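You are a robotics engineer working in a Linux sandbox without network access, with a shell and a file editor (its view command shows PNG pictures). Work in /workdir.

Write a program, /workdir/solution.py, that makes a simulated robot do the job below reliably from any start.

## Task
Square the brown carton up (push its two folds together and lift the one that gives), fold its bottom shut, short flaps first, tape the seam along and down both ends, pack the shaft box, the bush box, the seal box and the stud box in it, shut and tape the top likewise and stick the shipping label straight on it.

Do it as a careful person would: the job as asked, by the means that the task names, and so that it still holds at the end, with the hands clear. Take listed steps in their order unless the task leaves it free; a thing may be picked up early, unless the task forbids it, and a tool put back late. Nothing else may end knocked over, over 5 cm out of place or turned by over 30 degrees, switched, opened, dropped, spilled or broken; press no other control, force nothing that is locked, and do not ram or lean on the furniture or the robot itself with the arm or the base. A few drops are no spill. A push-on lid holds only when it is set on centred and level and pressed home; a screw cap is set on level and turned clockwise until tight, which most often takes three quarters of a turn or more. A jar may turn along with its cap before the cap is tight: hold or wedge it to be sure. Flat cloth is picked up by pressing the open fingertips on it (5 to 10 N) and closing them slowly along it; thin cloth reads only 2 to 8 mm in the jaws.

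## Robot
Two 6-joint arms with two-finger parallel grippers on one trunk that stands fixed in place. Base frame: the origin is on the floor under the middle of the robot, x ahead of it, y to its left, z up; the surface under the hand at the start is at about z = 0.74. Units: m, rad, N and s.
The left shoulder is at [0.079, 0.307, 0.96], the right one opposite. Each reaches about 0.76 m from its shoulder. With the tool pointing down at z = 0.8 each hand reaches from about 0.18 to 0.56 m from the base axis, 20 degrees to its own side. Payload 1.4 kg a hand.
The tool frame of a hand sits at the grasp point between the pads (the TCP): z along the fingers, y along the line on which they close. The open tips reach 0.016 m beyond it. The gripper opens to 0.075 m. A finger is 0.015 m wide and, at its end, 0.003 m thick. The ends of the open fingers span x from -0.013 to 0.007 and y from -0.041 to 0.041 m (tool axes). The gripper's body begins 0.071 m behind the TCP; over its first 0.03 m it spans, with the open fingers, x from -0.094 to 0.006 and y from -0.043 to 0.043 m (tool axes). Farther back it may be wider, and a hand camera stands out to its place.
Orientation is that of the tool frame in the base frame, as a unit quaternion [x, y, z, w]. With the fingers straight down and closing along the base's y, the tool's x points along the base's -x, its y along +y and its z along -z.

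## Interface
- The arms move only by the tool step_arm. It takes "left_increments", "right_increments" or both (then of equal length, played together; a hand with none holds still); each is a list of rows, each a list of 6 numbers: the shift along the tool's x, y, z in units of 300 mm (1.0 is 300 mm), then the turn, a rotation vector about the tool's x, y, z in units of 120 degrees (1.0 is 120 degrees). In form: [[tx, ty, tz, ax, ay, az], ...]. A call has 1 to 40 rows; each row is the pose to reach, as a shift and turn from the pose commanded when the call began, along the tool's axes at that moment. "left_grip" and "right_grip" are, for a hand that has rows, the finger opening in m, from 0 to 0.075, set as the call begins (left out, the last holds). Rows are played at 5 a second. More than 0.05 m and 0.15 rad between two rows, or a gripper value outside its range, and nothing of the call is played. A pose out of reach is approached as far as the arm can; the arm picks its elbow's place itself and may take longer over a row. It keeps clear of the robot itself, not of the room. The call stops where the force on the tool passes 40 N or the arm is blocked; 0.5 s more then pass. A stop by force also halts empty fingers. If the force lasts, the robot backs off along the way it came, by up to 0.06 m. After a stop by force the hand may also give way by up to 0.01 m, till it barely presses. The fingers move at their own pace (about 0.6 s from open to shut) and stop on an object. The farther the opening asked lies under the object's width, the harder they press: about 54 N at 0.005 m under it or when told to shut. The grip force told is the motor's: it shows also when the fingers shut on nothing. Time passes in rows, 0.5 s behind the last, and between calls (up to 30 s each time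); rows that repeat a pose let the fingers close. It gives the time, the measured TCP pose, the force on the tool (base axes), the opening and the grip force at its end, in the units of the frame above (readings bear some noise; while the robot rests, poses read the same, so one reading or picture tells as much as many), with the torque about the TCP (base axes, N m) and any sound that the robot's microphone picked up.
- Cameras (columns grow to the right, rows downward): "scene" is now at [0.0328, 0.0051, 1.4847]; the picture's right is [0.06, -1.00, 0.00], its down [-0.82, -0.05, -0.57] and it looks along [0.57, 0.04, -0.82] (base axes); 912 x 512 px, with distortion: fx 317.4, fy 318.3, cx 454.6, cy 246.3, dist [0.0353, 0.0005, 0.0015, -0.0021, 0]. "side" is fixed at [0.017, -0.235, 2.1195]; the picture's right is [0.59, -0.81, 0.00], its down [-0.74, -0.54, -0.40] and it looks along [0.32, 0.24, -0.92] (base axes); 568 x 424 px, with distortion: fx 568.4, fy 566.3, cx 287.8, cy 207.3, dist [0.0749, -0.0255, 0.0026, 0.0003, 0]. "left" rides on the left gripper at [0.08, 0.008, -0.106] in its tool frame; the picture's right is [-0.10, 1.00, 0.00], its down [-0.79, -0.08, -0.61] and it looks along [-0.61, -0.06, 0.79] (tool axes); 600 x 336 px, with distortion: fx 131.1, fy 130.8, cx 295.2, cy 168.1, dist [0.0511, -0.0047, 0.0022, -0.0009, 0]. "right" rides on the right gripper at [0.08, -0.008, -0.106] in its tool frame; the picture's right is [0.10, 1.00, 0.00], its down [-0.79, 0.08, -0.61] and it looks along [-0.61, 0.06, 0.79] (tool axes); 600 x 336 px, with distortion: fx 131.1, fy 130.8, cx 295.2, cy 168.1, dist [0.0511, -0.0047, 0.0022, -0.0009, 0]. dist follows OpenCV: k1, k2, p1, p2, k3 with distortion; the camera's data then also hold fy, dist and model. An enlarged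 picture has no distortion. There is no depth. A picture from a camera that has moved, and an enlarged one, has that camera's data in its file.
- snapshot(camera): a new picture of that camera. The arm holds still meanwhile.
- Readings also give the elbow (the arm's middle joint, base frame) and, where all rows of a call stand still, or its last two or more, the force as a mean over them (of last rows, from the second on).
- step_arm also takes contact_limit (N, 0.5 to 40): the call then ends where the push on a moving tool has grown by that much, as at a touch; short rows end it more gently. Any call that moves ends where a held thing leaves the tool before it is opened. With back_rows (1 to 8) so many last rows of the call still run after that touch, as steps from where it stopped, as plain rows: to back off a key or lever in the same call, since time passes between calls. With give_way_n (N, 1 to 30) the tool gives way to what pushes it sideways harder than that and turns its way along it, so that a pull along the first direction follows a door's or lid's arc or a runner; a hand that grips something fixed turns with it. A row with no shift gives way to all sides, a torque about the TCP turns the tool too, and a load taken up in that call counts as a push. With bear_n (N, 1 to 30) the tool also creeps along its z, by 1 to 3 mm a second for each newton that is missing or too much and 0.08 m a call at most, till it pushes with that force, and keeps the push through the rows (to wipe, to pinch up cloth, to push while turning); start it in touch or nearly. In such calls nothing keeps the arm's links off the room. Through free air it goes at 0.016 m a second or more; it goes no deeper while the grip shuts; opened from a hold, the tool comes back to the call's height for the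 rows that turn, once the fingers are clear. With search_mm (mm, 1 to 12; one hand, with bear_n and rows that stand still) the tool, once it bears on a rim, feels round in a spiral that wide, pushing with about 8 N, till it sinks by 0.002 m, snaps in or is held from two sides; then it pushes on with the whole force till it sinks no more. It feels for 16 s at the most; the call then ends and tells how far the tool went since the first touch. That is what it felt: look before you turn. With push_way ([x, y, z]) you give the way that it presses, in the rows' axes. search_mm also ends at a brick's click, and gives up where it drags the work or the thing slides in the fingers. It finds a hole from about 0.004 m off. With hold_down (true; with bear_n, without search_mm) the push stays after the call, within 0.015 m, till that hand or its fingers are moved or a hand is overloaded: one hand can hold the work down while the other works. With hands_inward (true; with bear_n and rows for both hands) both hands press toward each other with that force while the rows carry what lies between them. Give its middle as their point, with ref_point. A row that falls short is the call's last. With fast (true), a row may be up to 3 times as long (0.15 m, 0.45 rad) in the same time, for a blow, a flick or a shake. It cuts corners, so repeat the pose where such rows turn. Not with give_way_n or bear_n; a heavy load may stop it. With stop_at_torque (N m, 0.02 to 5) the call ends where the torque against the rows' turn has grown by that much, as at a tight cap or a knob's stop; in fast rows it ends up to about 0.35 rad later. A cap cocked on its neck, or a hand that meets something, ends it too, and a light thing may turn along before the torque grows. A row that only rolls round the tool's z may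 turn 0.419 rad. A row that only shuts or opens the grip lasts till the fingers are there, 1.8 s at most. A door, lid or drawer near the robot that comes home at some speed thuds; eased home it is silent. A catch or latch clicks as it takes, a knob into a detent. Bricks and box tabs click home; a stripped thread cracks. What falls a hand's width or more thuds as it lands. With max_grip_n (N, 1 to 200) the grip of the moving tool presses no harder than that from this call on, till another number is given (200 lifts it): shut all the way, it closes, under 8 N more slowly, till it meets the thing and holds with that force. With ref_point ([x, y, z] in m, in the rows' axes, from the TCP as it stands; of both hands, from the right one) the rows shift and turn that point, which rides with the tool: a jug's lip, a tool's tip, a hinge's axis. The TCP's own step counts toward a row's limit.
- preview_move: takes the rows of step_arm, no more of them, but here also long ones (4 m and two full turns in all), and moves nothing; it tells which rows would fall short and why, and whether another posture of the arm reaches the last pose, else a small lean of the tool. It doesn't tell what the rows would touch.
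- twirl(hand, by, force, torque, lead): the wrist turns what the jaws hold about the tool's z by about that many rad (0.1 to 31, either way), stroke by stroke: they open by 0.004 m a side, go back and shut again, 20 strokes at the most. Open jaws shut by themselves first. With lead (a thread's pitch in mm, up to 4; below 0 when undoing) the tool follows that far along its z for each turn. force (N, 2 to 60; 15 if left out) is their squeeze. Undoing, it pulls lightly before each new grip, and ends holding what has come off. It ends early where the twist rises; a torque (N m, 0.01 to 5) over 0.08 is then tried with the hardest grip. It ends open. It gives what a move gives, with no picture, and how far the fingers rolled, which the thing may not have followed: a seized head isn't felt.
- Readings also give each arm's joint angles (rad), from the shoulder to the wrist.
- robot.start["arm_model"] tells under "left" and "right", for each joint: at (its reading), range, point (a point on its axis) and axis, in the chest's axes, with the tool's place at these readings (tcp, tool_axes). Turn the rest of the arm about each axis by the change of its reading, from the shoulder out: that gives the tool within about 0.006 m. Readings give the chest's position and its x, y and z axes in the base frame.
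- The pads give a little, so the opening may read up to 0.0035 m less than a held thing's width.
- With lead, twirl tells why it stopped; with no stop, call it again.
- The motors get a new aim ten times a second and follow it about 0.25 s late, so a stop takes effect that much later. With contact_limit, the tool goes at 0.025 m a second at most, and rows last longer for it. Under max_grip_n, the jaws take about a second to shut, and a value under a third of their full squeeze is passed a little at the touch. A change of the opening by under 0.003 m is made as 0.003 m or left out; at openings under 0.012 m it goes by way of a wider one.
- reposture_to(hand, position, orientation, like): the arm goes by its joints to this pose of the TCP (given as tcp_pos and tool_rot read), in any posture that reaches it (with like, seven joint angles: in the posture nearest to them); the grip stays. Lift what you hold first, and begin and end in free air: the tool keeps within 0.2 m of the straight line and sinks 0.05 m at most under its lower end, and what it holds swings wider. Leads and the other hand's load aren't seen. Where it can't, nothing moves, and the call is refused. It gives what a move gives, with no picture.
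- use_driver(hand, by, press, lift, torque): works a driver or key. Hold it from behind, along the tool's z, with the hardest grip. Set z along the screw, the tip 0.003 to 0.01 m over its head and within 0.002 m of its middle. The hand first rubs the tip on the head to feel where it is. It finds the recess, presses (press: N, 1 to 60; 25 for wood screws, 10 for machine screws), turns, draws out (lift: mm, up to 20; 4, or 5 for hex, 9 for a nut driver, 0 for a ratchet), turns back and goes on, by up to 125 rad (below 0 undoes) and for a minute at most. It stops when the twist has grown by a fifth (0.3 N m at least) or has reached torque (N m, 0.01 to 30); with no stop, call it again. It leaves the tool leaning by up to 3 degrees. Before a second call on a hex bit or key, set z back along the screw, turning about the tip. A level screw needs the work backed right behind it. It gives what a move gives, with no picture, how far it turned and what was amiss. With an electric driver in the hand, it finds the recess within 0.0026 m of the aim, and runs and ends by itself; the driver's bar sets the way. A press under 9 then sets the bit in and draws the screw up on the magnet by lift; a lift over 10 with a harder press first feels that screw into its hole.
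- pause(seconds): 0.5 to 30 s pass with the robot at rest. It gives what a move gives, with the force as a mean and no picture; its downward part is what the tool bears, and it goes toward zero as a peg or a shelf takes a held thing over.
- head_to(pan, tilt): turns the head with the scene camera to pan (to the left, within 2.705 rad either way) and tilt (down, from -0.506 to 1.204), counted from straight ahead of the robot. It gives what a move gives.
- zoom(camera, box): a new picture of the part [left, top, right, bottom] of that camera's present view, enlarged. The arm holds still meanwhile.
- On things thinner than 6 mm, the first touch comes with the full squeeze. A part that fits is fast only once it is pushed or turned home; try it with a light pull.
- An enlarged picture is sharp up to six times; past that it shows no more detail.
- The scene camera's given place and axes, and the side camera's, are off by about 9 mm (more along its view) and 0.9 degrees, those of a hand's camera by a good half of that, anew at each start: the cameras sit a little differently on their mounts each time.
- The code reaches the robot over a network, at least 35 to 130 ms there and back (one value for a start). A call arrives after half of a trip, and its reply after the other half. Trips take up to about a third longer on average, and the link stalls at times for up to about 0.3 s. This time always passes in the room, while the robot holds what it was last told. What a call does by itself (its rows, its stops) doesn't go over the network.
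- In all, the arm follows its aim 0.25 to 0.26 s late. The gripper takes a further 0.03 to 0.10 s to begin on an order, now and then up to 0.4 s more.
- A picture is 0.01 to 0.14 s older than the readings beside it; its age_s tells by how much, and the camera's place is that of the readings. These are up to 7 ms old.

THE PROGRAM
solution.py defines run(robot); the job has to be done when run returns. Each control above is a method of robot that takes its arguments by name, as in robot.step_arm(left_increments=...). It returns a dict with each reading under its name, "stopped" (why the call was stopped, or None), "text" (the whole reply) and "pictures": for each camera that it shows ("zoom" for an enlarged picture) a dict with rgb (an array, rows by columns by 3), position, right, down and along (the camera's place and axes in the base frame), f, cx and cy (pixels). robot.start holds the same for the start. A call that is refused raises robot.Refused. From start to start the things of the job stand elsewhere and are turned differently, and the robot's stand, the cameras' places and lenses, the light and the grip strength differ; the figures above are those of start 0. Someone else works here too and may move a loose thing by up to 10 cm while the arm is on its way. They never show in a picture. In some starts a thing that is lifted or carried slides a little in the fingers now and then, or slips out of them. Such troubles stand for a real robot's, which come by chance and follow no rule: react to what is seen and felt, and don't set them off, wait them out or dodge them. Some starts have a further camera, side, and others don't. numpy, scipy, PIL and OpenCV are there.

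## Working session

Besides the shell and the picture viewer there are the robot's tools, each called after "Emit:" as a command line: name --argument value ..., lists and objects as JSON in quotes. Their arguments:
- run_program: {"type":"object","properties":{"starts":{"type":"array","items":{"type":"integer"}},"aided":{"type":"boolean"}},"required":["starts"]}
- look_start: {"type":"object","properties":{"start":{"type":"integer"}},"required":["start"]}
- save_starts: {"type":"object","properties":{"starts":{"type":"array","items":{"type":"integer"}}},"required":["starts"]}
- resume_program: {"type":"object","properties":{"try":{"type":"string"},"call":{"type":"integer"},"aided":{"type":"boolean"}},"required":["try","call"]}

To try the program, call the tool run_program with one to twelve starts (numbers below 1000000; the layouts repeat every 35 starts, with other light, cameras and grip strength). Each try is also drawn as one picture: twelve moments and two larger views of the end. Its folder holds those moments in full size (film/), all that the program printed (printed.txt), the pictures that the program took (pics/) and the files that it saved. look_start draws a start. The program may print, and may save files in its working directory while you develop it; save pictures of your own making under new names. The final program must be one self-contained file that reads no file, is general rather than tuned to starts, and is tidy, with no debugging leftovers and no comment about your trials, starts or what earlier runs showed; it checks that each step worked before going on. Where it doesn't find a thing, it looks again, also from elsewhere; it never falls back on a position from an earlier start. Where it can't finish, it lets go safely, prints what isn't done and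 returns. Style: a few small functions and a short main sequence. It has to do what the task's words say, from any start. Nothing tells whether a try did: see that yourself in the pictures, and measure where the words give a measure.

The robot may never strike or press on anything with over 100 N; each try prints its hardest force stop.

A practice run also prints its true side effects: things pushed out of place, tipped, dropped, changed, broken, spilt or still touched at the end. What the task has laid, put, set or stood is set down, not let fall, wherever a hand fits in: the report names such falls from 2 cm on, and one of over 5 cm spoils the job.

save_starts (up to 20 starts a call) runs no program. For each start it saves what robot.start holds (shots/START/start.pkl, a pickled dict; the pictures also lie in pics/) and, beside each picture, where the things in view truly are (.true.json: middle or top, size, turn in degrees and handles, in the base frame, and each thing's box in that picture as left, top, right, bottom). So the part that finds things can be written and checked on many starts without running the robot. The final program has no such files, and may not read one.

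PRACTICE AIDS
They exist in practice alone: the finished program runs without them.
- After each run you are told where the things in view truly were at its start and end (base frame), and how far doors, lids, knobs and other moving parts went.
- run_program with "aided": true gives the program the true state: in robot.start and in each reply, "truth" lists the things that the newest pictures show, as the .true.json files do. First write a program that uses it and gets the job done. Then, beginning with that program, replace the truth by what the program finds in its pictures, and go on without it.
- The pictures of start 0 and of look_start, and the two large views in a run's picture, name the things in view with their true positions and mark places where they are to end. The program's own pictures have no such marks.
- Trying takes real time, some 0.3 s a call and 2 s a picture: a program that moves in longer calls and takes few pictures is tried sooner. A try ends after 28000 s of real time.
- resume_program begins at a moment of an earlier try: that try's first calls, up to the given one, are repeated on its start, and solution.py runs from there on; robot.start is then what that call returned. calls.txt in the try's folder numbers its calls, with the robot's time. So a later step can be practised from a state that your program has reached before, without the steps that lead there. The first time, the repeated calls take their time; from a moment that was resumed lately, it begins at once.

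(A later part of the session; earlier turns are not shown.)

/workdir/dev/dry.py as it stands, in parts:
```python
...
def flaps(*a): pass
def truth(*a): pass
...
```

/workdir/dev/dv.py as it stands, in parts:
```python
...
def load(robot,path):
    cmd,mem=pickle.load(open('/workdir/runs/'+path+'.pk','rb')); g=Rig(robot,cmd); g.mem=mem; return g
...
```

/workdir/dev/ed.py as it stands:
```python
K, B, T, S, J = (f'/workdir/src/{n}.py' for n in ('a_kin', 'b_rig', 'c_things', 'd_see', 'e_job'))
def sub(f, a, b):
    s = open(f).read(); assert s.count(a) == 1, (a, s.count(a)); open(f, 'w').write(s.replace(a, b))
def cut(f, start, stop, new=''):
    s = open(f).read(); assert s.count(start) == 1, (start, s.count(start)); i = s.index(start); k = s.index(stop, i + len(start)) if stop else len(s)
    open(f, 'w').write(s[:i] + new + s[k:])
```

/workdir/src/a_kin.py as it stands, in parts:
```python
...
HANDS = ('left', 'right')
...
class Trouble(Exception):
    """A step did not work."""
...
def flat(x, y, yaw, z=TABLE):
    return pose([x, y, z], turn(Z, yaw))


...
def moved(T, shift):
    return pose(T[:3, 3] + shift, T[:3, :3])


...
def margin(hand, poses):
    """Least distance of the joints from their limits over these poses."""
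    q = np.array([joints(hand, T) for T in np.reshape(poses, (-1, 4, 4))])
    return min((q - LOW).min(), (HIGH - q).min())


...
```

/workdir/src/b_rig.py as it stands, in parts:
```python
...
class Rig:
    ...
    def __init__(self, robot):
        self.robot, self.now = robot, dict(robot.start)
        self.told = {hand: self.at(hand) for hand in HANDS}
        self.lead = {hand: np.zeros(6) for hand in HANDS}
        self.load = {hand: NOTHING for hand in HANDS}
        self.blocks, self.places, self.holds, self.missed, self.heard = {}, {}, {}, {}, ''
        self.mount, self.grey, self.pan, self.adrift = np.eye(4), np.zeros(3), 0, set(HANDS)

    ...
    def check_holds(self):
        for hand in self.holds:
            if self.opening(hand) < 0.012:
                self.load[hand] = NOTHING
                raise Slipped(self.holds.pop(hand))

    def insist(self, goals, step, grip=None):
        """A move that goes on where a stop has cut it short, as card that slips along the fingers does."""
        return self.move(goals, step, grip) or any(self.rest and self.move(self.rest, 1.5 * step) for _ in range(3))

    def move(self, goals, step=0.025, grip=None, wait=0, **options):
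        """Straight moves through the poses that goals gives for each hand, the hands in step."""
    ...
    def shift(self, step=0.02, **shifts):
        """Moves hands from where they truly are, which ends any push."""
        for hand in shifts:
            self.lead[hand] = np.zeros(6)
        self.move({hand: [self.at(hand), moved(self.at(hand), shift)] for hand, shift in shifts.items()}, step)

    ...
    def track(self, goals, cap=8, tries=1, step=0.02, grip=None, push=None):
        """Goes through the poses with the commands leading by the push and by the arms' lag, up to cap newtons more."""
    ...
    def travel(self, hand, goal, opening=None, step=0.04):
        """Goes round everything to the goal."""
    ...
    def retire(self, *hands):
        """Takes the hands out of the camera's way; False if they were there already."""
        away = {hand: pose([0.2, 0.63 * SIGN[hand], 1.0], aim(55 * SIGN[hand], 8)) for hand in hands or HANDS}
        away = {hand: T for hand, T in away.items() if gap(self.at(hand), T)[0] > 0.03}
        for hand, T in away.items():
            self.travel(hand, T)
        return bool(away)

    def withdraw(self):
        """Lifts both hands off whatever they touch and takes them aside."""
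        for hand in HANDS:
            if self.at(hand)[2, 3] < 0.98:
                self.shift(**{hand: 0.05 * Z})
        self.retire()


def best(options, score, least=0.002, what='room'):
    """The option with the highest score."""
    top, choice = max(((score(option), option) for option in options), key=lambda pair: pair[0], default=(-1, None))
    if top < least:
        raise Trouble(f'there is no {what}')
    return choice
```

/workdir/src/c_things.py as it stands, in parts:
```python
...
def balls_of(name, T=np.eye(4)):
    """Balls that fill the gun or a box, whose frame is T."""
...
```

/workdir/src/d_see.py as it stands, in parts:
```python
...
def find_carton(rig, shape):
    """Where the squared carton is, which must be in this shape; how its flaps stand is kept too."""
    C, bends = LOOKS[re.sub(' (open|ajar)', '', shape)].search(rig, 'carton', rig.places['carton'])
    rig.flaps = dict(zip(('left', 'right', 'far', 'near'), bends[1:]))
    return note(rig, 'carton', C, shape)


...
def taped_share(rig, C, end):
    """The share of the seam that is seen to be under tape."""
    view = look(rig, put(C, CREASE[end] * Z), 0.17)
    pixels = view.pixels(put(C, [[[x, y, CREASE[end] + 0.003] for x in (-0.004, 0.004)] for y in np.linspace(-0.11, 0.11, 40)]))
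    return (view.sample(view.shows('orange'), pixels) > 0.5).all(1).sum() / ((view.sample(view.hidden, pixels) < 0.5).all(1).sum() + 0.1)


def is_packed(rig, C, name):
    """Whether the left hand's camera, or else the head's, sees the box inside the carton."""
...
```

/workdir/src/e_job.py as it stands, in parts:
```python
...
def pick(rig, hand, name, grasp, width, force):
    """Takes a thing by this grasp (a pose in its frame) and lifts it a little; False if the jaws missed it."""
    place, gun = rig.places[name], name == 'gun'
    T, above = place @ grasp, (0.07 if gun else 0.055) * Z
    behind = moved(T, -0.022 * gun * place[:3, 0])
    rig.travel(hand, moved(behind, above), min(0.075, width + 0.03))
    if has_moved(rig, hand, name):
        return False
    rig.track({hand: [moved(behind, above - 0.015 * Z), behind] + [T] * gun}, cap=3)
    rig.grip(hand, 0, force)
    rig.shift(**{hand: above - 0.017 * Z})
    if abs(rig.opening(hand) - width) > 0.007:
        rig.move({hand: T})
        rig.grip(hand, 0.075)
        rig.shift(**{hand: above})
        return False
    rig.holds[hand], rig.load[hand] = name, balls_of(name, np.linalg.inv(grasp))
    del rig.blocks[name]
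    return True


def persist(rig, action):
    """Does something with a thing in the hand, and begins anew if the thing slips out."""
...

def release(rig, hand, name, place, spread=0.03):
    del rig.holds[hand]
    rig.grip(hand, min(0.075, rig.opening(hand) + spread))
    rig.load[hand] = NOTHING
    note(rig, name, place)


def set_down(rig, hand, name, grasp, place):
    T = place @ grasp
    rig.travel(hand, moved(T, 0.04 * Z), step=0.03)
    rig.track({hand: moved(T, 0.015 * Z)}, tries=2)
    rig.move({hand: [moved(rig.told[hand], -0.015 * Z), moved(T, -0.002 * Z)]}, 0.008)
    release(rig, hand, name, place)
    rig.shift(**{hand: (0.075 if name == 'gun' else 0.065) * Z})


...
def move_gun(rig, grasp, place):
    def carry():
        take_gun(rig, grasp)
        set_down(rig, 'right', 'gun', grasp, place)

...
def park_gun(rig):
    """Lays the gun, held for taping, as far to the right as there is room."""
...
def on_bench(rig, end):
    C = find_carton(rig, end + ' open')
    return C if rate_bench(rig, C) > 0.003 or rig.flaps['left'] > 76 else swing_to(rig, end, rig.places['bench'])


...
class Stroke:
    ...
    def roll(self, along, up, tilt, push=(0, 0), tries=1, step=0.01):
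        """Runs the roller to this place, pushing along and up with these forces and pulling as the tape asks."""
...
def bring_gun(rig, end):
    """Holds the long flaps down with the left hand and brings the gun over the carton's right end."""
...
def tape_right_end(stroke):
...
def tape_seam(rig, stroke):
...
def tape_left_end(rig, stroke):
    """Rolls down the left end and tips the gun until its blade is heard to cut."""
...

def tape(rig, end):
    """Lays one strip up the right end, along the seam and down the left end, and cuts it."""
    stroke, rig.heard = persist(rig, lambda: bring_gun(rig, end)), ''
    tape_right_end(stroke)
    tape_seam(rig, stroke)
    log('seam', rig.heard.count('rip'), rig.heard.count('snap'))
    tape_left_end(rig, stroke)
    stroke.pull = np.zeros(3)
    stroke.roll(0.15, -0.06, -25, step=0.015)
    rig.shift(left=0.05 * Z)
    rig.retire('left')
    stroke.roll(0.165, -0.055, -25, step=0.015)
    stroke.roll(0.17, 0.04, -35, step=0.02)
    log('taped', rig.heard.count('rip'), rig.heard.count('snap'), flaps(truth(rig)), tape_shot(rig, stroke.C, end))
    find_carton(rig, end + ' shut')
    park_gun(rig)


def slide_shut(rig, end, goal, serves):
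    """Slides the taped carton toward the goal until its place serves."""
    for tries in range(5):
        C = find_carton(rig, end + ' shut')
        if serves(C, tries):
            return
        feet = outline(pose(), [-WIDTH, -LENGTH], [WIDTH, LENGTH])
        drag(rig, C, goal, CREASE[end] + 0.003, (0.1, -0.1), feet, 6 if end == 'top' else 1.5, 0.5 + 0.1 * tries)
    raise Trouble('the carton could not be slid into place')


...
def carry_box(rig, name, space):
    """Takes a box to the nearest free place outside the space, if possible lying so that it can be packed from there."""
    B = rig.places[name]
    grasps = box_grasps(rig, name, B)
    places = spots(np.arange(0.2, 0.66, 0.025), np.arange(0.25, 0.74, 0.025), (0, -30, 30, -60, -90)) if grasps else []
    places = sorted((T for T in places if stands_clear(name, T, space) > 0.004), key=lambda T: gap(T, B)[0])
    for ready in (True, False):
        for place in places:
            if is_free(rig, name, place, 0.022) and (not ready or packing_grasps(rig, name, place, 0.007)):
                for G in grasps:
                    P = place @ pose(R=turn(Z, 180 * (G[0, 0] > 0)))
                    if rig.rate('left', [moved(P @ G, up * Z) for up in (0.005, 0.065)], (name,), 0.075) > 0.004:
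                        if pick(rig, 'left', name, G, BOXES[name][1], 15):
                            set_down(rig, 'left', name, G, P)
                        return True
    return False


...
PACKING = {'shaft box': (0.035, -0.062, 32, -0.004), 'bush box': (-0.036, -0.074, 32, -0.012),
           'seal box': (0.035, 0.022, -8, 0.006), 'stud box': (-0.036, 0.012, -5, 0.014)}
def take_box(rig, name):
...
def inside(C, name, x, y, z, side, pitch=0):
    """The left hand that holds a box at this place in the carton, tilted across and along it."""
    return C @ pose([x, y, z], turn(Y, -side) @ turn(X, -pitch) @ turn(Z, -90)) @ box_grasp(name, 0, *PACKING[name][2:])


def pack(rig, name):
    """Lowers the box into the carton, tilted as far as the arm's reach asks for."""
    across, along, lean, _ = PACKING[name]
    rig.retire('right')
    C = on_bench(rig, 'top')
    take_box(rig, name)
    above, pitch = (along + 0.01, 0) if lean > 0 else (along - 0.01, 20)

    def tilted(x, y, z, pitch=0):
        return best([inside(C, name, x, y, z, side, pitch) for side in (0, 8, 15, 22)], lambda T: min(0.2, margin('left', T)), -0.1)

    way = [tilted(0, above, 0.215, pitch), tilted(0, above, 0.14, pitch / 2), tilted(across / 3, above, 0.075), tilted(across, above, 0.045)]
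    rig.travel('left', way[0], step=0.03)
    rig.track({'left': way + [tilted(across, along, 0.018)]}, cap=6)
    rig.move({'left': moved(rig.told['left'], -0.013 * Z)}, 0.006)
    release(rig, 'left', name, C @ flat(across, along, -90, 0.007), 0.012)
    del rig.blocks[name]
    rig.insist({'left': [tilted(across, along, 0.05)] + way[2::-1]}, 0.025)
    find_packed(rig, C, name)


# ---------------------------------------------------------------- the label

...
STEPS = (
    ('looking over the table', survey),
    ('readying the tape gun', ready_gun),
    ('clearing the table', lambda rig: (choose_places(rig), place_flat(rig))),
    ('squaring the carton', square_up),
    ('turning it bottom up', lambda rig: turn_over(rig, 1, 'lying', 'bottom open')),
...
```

```bash
cd /workdir; cat > /tmp/e1.py <<'EOF'
exec(open('/workdir/dev/ed.py').read())
sub(B, "self.blocks, self.places, self.holds, self.missed, self.heard = {}, {}, {}, {}, ''", "self.blocks, self.places, self.holds, self.grasps, self.missed, self.heard = {}, {}, {}, {}, {}, ''")
sub(J, "    rig.holds[hand], rig.load[hand] = name, balls_of(name, np.linalg.inv(grasp))", "    rig.holds[hand], rig.grasps[hand], rig.load[hand] = name, grasp, balls_of(name, np.linalg.inv(grasp))")
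sub(J, '''def release(rig, hand, name, place, spread=0.03):
    del rig.holds[hand]
''', '''def release(rig, hand, place, spread=0.03):
    name = rig.holds.pop(hand)
''')
sub(J, '''def set_down(rig, hand, name, grasp, place):
    T = place @ grasp
''', '''def set_down(rig, hand, place):
    T, up = place @ rig.grasps[hand], 0.075 if rig.holds[hand] == 'gun' else 0.065
''')
sub(J, '''    release(rig, hand, name, place)
    rig.shift(**{hand: (0.075 if name == 'gun' else 0.065) * Z})''', '''    release(rig, hand, place)
    rig.shift(**{hand: up * Z})''')
sub(J, "set_down(rig, 'right', 'gun', grasp, place)", "set_down(rig, 'right', place)")
sub(J, "set_down(rig, 'left', name, G, P)", "set_down(rig, 'left', P)")
cut(J, "def tape(rig, end):", "def slide_shut", '''def lay_tape(rig, end):
    """Lays one strip up the right end, along the seam and down the left end, and cuts it."""
    stroke, rig.heard = persist(rig, lambda: bring_gun(rig, end)), ''
    tape_right_end(stroke)
    tape_seam(rig, stroke)
    log('seam', rig.heard.count('rip'), rig.heard.count('snap'))
    tape_left_end(rig, stroke)
    stroke.pull = np.zeros(3)
    stroke.roll(0.15, -0.06, -25, step=0.015)
    rig.shift(left=0.05 * Z)
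    rig.retire('left')
    stroke.roll(0.165, -0.055, -25, step=0.015)
    stroke.roll(0.17, 0.04, -35, step=0.02)
    log('taped', rig.heard.count('rip'), rig.heard.count('snap'), flaps(truth(rig)))


def tape(rig, end):
    """Tapes the seam, a second time if no tape is seen to have stayed on it."""
    for _ in range(2):
        lay_tape(rig, end)
        park_gun(rig)
        if taped_share(rig, find_carton(rig, end + ' shut'), end) > 0.6:
            return
    raise Trouble('the tape did not stay on the seam')


''')
cut(J, "def pack(rig, name):", "# ---------------------------------------------------------------- the label", '''def lower_box(rig, C, name):
    """Lowers the box into the carton, tilted as far as the arm's reach asks for."""
    across, along, lean, _ = PACKING[name]
    above, pitch = (along + 0.01, 0) if lean > 0 else (along - 0.01, 20)

    def tilted(x, y, z, pitch=0):
        return best([inside(C, name, x, y, z, side, pitch) for side in (0, 8, 15, 22)], lambda T: min(0.2, margin('left', T)), -0.1)

    way = [tilted(0, above, 0.215, pitch), tilted(0, above, 0.14, pitch / 2), tilted(across / 3, above, 0.075), tilted(across, above, 0.045)]
    rig.travel('left', way[0], step=0.03)
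    rig.track({'left': way[0]}, cap=6)
    rig.check_holds()
    name, rig.holds = rig.holds['left'], {}
''' if 0 else '''def lower_box(rig, C, name):
    """Lowers the box into the carton, tilted as far as the arm's reach asks for, and leaves it there."""
    across, along, lean, _ = PACKING[name]
    above, pitch = (along + 0.01, 0) if lean > 0 else (along - 0.01, 20)

    def tilted(x, y, z, pitch=0):
        return best([inside(C, name, x, y, z, side, pitch) for side in (0, 8, 15, 22)], lambda T: min(0.2, margin('left', T)), -0.1)

    way = [tilted(0, above, 0.215, pitch), tilted(0, above, 0.14, pitch / 2), tilted(across / 3, above, 0.075), tilted(across, above, 0.045)]
    rig.travel('left', way[0], step=0.03)
    try:
        rig.track({'left': way + [tilted(across, along, 0.018)]}, cap=6)
        rig.move({'left': moved(rig.told['left'], -0.013 * Z)}, 0.006)
        release(rig, 'left', C @ flat(across, along, -90, 0.007), 0.012)
        del rig.blocks[name]
    except Slipped as slip:
        print(slip)
    rig.insist({'left': [T for T in [tilted(across, along, 0.05)] + way[2::-1] if T[2, 3] > rig.at('left')[2, 3] - 0.02] or way[0]}, 0.025)


def pack(rig, name):
    """Puts a box into the carton, again if it is then not seen in there."""
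    def put_in():
        rig.retire('right')
        C = on_bench(rig, 'top')
        if rig.missed.get(name) is None or not is_packed(rig, C, name):
            take_box(rig, name)
            lower_box(rig, C, name)
        return is_packed(rig, C, name)

    if not any(persist(rig, put_in) for _ in range(3)):
        raise Trouble(f'the {name} is not in the carton')


''')
EOF
echo
```

```text
(no output)
```

```bash
cd /workdir; python3 - <<'EOF'
s = open('/tmp/e1.py').read()
i = s.index('cut(J, "def pack(rig, name):"')
s = s[:i] + '''cut(J, "def pack(rig, name):", "# ---------------------------------------------------------------- the label", """def lower_box(rig, C, name):
    \\"\\"\\"Lowers the box into the carton, tilted as far as the arm's reach asks for, and leaves it there.\\"\\"\\"
    across, along, lean, _ = PACKING[name]
    above, pitch = (along + 0.01, 0) if lean > 0 else (along - 0.01, 20)

    def tilted(x, y, z, pitch=0):
        return best([inside(C, name, x, y, z, side, pitch) for side in (0, 8, 15, 22)], lambda T: min(0.2, margin('left', T)), -0.1)

    way = [tilted(0, above, 0.215, pitch), tilted(0, above, 0.14, pitch / 2), tilted(across / 3, above, 0.075), tilted(across, above, 0.045)]
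    rig.travel('left', way[0], step=0.03)
    try:
        rig.track({'left': way + [tilted(across, along, 0.018)]}, cap=6)
        rig.move({'left': moved(rig.told['left'], -0.013 * Z)}, 0.006)
        release(rig, 'left', C @ flat(across, along, -90, 0.007), 0.012)
    except Slipped as slip:
        print(slip)
    height = rig.at('left')[2, 3]
    rig.insist({'left': [T for T in (tilted(across, along, 0.05), way[2], way[1]) if T[2, 3] > height] + way[:1]}, 0.025)


def pack(rig, name):
    \\"\\"\\"Puts a box into the carton; if it is then not seen in there, it is looked for on the table.\\"\\"\\"
    rig.retire('right')
    for _ in range(3):
        C = on_bench(rig, 'top')
        persist(rig, lambda: (take_box(rig, name), lower_box(rig, C, name)))
        rig.blocks.pop(name, None)
        if is_packed(rig, C, name):
            return
    raise Trouble(f'the {name} is not in the carton')


""")
sub(J, "lambda rig, name=name: persist(rig, lambda: pack(rig, name)))", "lambda rig, name=name: pack(rig, name))")
open(J, 'a').write("""

def let_go(rig):
    \\"\\"\\"Sets down what a hand still holds where it was taken from, and takes the hands aside.\\"\\"\\"
    try:
        for hand, name in list(rig.holds.items()):
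            set_down(rig, hand, rig.places[name])
        rig.withdraw()
    except (Trouble, rig.robot.Refused) as trouble:
        print(f'The hands could not be taken clear: {trouble}.')


def run(robot):
    rig = Rig(robot)
    for number, (_, step) in enumerate(STEPS):
        try:
            step(rig)
        except (Trouble, robot.Refused) as trouble:
            print(f'Gave up: {trouble}. Not done: ' + ', '.join(name for name, _ in STEPS[number:]) + '.')
            return let_go(rig)
    print('The carton is packed, taped and labelled.')
""")
sub(J, "    def let_go(*hands):", "    def leave(*hands):")
sub(J, "            let_go('left')", "            leave('left')")
sub(J, "            let_go('right')", "            leave('right')")
sub(J, "            let_go(*HANDS)", "            leave(*HANDS)")
'''
exec(s)
EOF
grep -n "release(\|set_down(" src/e_job.py; sed -n 195,289p src/a_kin.py; sed -n 100,194p src/a_kin.py
```

```text
38:def release(rig, hand, place, spread=0.03):
45:def set_down(rig, hand, place):
50:    release(rig, hand, place)
122:        set_down(rig, 'right', place)
837:                            set_down(rig, 'left', P)
947:        release(rig, 'left', C @ flat(across, along, -90, 0.007), 0.012)
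1084:            set_down(rig, hand, rig.places[name])

def rod(a, b, radius, count):
    """Balls (x, y, z, radius) in a row."""
    return np.c_[np.linspace(a, b, count), np.full(count, radius)]


def hand_balls(opening):
    balls = [rod([x, -0.027, -0.084], [x, 0.027, -0.084], 0.017, 3) for x in (-0.01, -0.044, -0.078)]
    balls += [rod([-0.044, 0, -0.12], [-0.044, 0, -0.15], 0.032, 2), rod([0.01, 0, -0.128], [0.06, 0, -0.125], 0.009, 4),
              rod([0.09, 0, -0.123], [0.09, 0, -0.123], 0.02, 1)]
    for side in (1, -1):
        near, far = side * (opening / 2 + 0.002), side * (opening / 2 + 0.011)
        balls += [rod([0, near, 0.011], [-0.002, far, -0.06], 0.005, 6),
                  rod([-0.004, near, 0.011], [-0.079, far, -0.063], 0.005, 7)]
    return np.vstack(balls)


def arm_balls(hand, q, riding):
    """Balls of the arm and of all that rides with its tool, for rows of joint angles."""
    points, T = chain(hand, q)
    parts = []
    for link, radius, shares in ((0, 0.045, (0.4, 0.6, 0.8, 1)), (1, 0.04, (0.15, 0.3, 0.45, 0.6, 0.75, 0.9)), (2, 0.038, (0, 0.5, 1)),
                                 (3, 0.033, (1,))):
        for s in shares:
            parts.append(np.c_[points[:, link] + s * (points[:, link + 1] - points[:, link]), np.full(len(T), radius)])
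    carried = np.einsum('nij,bj->nbi', T[:, :3, :3], riding[:, :3]) + T[:, None, :3, 3]
    radii = np.broadcast_to(riding[:, 3:], carried.shape[:2] + (1,))
    return np.concatenate([np.stack(parts, 1), np.concatenate([carried, radii], 2)], 1)


def block(T, low, high):
    """An obstacle that spans from low to high in the frame T."""
    return T @ pose(np.add(low, high) / 2), np.subtract(high, low) / 2


def clearance(balls, blocks, others=None):
    """Least free distance of each row of balls."""
    least = np.full(len(balls), 1.0)
    for T, half in blocks:
        d = np.abs((balls[..., :3] - T[:3, 3]) @ T[:3, :3]) - half
        d = np.linalg.norm(np.maximum(d, 0), axis=-1) + np.minimum(d.max(-1), 0) - balls[..., 3]
        least = np.minimum(least, d.min(1))
    if others is not None:
        a, b = balls[..., :3], others[:, :3]
        d = np.sqrt(np.abs((a * a).sum(-1)[..., None] + (b * b).sum(-1) - 2 * a @ b.T))
        least = np.minimum(least, (d - balls[..., 3:] - others[:, 3]).min((1, 2)))
    return least


BODY = [block(pose(), [-0.07, -0.41, 0.8], [0.175, 0.41, 0.89]), block(pose(), [-0.07, -0.04, 0.8], [0.01, 0.04, 1.5])]
LEVER = np.array([0.45, 0.45, 0.35, 0.25, 0.2, 0.12])


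def route(start, goal, clear):
    """Joint angles to pass from start to goal; clear tells the free distance for rows of them."""
    ends = np.array([start, goal])
    at_ends, room = clear(ends) - 0.002, 0.03

    def length(a, b):
        return np.linalg.norm((a - b) * LEVER, axis=-1)

    def free(a, b):
        q = np.linspace(a, b, int(length(a, b) / 0.012) + 2)
        return (clear(q) >= np.minimum(room, (at_ends + 0.1 * length(q[:, None], ends)).min(1))).all()

    if free(start, goal):
        return [goal]
    chance = np.random.default_rng(0)
    trees = [[[start]], [[goal]]]
    for n in range(4000):
        room = 0.03 - 0.006 * (n // 900)
        mine, other = trees[n % 2], trees[1 - n % 2]
        spread = chance.choice([0.03, 0.07, 0.15])
        q = np.clip(chance.choice(ends + np.outer([1, -1], goal - start) * chance.random() ** 2 / 2)
                    + chance.normal(0, spread, 6) / LEVER / 1.5, LOW + 0.08, HIGH - 0.08)
        branch = min(mine, key=lambda b: length(b[-1], q))
        if not free(branch[-1], q):
            continue
        mine.append(branch + [q])
        facing = min(other, key=lambda b: length(b[-1], q))
        if free(q, facing[-1]):
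            return shortened((mine[-1] + facing[::-1])[::1 - 2 * (n % 2)], free)[1:]
    log('no way', start, goal, at_ends)
    raise Trouble('the arm found no free way')


def shortened(path, free):
    for _ in range(3):
        path = [path[0]] + [q for a, b in zip(path, path[1:]) for q in np.linspace(a, b, 4)[1:]]
        kept, i = [path[0]], 0
        while i < len(path) - 1:
            i = next((k for k in range(len(path) - 1, i + 1, -1) if free(path[i], path[k])), i + 1)
            kept.append(path[i])
        path = kept[::-1]
    return path[::-1]


# ---------------------------------------------------------------- the arms

LOW = np.array([-1.9, -1.536, 0.44, -1.536, -1.536, -2.059])
HIGH = np.array([1.9, 2.059, 3.054, 1.536, 1.536, 2.059])
STIFFNESS = np.array([80., 80, 80, 10, 10, 10])
UPPER, FORE, CRANK, WRIST, PALM = 0.264, 0.2522, 0.2402, 0.0739, np.array([0.044, 0, 0.1664])


def shoulder(hand):
    return np.array([0.06, 0.3 * SIGN[hand], 0.96])


def joints(hand, T):
    """Joint angles for a tool pose; out of reach, those of the stretched arm."""
    p = put(T, -PALM) - shoulder(hand)
    yaw = np.arctan2(p[1], p[0])
    x, _, z = (turn(Z, -np.degrees(yaw)) @ T[:3, :3]).T
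    pitch = (np.arctan2(z[0], z[2]) + 0.5) % (2 * np.pi) - 0.5
    r, h = np.hypot(p[0], p[1]) - 0.02 - WRIST * np.sin(pitch), p[2] - WRIST * np.cos(pitch)
    c = np.clip((r * r + h * h - UPPER ** 2 - FORE ** 2) / (2 * UPPER * FORE), -1, 1)
    lift = np.arctan2(r, h) - np.arctan2(FORE * np.sqrt(1 - c * c), UPPER + FORE * c)
    elbow = np.arccos(c) + CRANK
    x0 = np.array([np.cos(pitch), 0, -np.sin(pitch)])
    roll = np.arctan2(np.cross(x0, x) @ z, x0 @ x)
    return np.array([yaw, lift, elbow, pitch - lift - elbow, np.arcsin(np.clip(z[1], -1, 1)), roll])


def margin(hand, poses):
    """Least distance of the joints from their limits over these poses."""
    q = np.array([joints(hand, T) for T in np.reshape(poses, (-1, 4, 4))])
    return min((q - LOW).min(), (HIGH - q).min())


def chain(hand, q):
    """Shoulder, elbow, both wrist points and the wrist's motor, and the tool pose, for rows of joint angles."""
    yaw, lift, elbow, pitch, swing, roll = np.atleast_2d(q).T
    out = np.column_stack([np.cos(yaw), np.sin(yaw), 0 * yaw])
    points = [shoulder(hand) + 0.02 * out]
    for length, a in ((UPPER, lift), (FORE, lift + elbow - CRANK), (WRIST, lift + elbow + pitch),
                      (0.056, lift + elbow + pitch - np.pi / 2)):
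        points.append(points[-1] + length * (np.sin(a)[:, None] * out + np.cos(a)[:, None] * Z))
    R = (Rotation.from_euler('ZYX', np.column_stack([yaw, lift + elbow + pitch, -swing]))
         * Rotation.from_rotvec(roll[:, None] * Z)).as_matrix()
    T = np.tile(np.eye(4), (len(yaw), 1, 1))
    T[:, :3, :3], T[:, :3, 3] = R, points[3] + R @ PALM
    return np.stack(points, 1), T


def tool(hand, q):
    return chain(hand, q)[1][0]


def within(hand, T):
    """The pose T or, where a joint would pass its limit, the nearest one that has the fingertips in the same place."""
    def miss(q):
        S = tool(hand, q)
        return np.r_[30 * (tip_of(S) - tip_of(T)), Rotation.from_matrix(S[:3, :3].T @ T[:3, :3]).as_rotvec()]

    if margin(hand, T) > 0.015:
        return T
    return tool(hand, least_squares(miss, np.clip(joints(hand, T), LOW + 0.03, HIGH - 0.03), bounds=(LOW + 0.02, HIGH - 0.02), max_nfev=20).x)


def jacobian(hand, q, point):
    T = chain(hand, np.vstack([q, q + 1e-5 * np.eye(6)]))[1]
    places = (T @ np.linalg.inv(T[0]) @ np.r_[point, 1])[:, :3]
    return (places[1:] - places[0]).T / 1e-5


def lead_for(hand, T, force, point=None):
    """How far the commands of the soft joints must lead for the hand to push with this force."""
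    return jacobian(hand, joints(hand, T), tip_of(T) if point is None else point).T @ force / STIFFNESS


def force_of(hand, T, lead, point=None):
    weight = np.array([1, 1, 1, 3, 3, 3.])
    J = jacobian(hand, joints(hand, T), tip_of(T) if point is None else point)
    return np.linalg.lstsq(J.T * weight[:, None], STIFFNESS * lead * weight, rcond=None)[0]


def leading(hand, T, lead):
    """The command that is ahead of T by this lead, but not so far that the arm counts as blocked."""
    q = joints(hand, T)
    return tool(hand, np.clip(q + lead * min(1, 0.115 / (gap(tool(hand, q + lead), T)[0] + 1e-9)), LOW + 0.02, HIGH - 0.02))


def pushing(hand, T, force):
    """The command under which the hand stands at T and pushes with this force."""
    T = within(hand, T)
    return leading(hand, T, lead_for(hand, T, force))


# ---------------------------------------------------------------- keeping clear
```

```bash
cd /workdir; df -h /workdir | tail -1; du -sh runs; du -sh runs/078_start4/*; ls runs/078_start4/pics | head -20; cat dev/cases.py; cat dev/ev.py; cat dev/tr.sh; nproc; free -g | head -2
```

```text
/dev/vda        252G  7.0G   75G   9% /
5.4G	runs
12K	runs/078_start4/calls.txt
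143M	runs/078_start4/cases.pk
660K	runs/078_start4/fail.png
2.6M	runs/078_start4/film
1.3M	runs/078_start4/film.png
16K	runs/078_start4/o.txt
78M	runs/078_start4/pics
0	runs/078_start4/printed.txt
88K	runs/078_start4/solution.py
11M	runs/078_start4/steps.pk
48K	runs/078_start4/t.txt
000_left.json
000_left.png
000_right.json
000_right.png
000_scene.json
000_scene.png
000_side.json
000_side.png
007_scene.json
007_scene.png
009_scene.json
009_scene.png
011_scene.json
011_scene.png
013_scene.json
013_scene.png
014_zoom.json
014_zoom.png
015_zoom.json
015_zoom.png
import pickle, sys, glob
from PIL import Image
def cases(run):
    out = []
    with open(f'/workdir/runs/{run}/cases.pk', 'rb') as f:
        while True:
            try: out.append(pickle.load(f))
            except EOFError: return out
if __name__ == '__main__':
    files = []
    for a in sys.argv[1:]:
        run, calls = a.split(':')
        for c in cases(run):
            if str(c[1]) in calls.split(',') or c[0] in calls.split(','):
                fn = f'/tmp/c_{run}_{c[1]}.png'; Image.fromarray(c[2]['rgb']).save(fn); files.append(fn)
    print(' '.join(files))
"""ev.py kinds(comma) runs-glob : errors of the finders"""
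exec(open('/workdir/dev/vl.py').read())
import fnmatch, multiprocessing as mp
def true_flaps(t,C,end):
    out={}
    for k,x in t.items():
        if k.endswith(end+' flap'):
            p=put(np.linalg.inv(C),x['pivot'])
            if p[2]>0.05 and np.linalg.norm(p[:2])<0.14: out[('left' if p[1]>0 else 'right') if k[0] in 'lr' else ('far' if p[0]>0 else 'near')]=x['now']
    return [out.get(k,np.nan) for k in ('left','right','far','near')]
def one(run):
    rig,cs=calibrated(run); out=[]; g=np.random.default_rng(1); last=None
    for c in cs:
        try: k,T=truth_of(c)
        except Exception: continue
        if k is None or not any(k.endswith(x) for x in KINDS): continue
        key=(k,T.round(3).tobytes(),c[4]['left'][0].round(2).tobytes(),c[4]['right'][0].round(2).tobytes())
        if key==last: continue
        last=key; rig.use(c); L=LOOKS[k]; t0=time.process_time()
        L.check(rig,T@flat(*g.uniform(-.015,.015,2),g.uniform(-7,7),0)); _,view,v,q,shown=LAST
        w=v[:2]
        e=np.r_[(w-T[:2,3])*1000,wrap(v[2]-yaw_of(T),180)]; tr=[]
        if k in CREASE: tr=np.r_[true_tube(c[3])['s']-90,true_flaps(c[3],T,k)]
        if k in('tube','tipped'): tr=[true_tube(c[3])['s']]
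        F=placed(L.shape,v); P=edge_pieces(F); px=view.pixels(P[in_sight(view,P,F)]); ln=np.linalg.norm(px[:,1]-px[:,0],axis=1)
        if os.environ.get('EDGE') and len(px): q=ln@(contrasts(view,px,2)[1].max(1)>0.07)/ln.sum()
        im=text(draw(view,c[2]['rgb'],placed(L.shape,v))[:,130:780],f'{run[:3]}/{run[9:]} {c[1]} q{q:.2f}')
        out.append((run,c[0],c[1],e,v[3:],np.array(tr),q,shown,time.process_time()-t0,im))
    return out
KINDS=sys.argv[1].split(',')
with mp.Pool(2) as p: R=sum(p.map(one,[r for r in RUNS if fnmatch.fnmatch(r,sys.argv[2])]),[])
bad=[]
for n in sorted({r[1] for r in R}):
    S=[r for r in R if r[1]==n]; E=np.array([r[3] for r in S])
    print(n,len(S),'median',np.median(E,0).round(1),'p90',np.percentile(abs(E),90,0).round(1),'q',np.percentile([r[6] for r in S],[0,10,50]).round(2),'shown',np.percentile([r[7] for r in S],[0,10,50]).round(2),f'cpu {np.mean([r[8] for r in S]):.1f}')
    for r in S:
        d=np.nan_to_num(abs(r[4]-r[5])) if len(r[5]) else np.zeros(1)
        if len(d)==5:
            if r[5][3]>30 or r[5][4]>30: d[1:3]=0
            d[0]=0
        sev=max(np.hypot(*r[3][:2])/6,abs(r[3][2]-1)/3,d.max()/(9 if len(d)>1 else 4),(1-r[6])/0.35)
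        if sev>1: bad.append((sev,r))
bad.sort(key=lambda p:-p[0]); print(len(bad),'bad')
for sev,r in bad[:int(os.environ.get('N',12))]: print(' ',r[0],r[1],r[2],r[3].round(1),r[4].round(),r[5].round(),f'q {r[6]:.2f} shown {r[7]:.2f}')
if bad: sheet([r[9] for _,r in bad[:9]],3,0.85)
#!/bin/bash
# tr.sh RUN START FROM TO
awk -v a=$3 -v b=$4 '$1>=a && $1<=b' /workdir/runs/$1_start$2/t.txt | sed -E 's/<_run_code//; s/<_run_module_as_main//; s/bend_long_flaps/BL/; s/fold_long_flaps/FL/; s/fold_short_flaps/FS/; s/square_up/SQ/; s/, /,/g; s/insist<//; s/ +$//' | cut -c1-${5:-170}
2
               total        used        free      shared  buff/cache   available
Mem:               3           0           3           0           0           3
```

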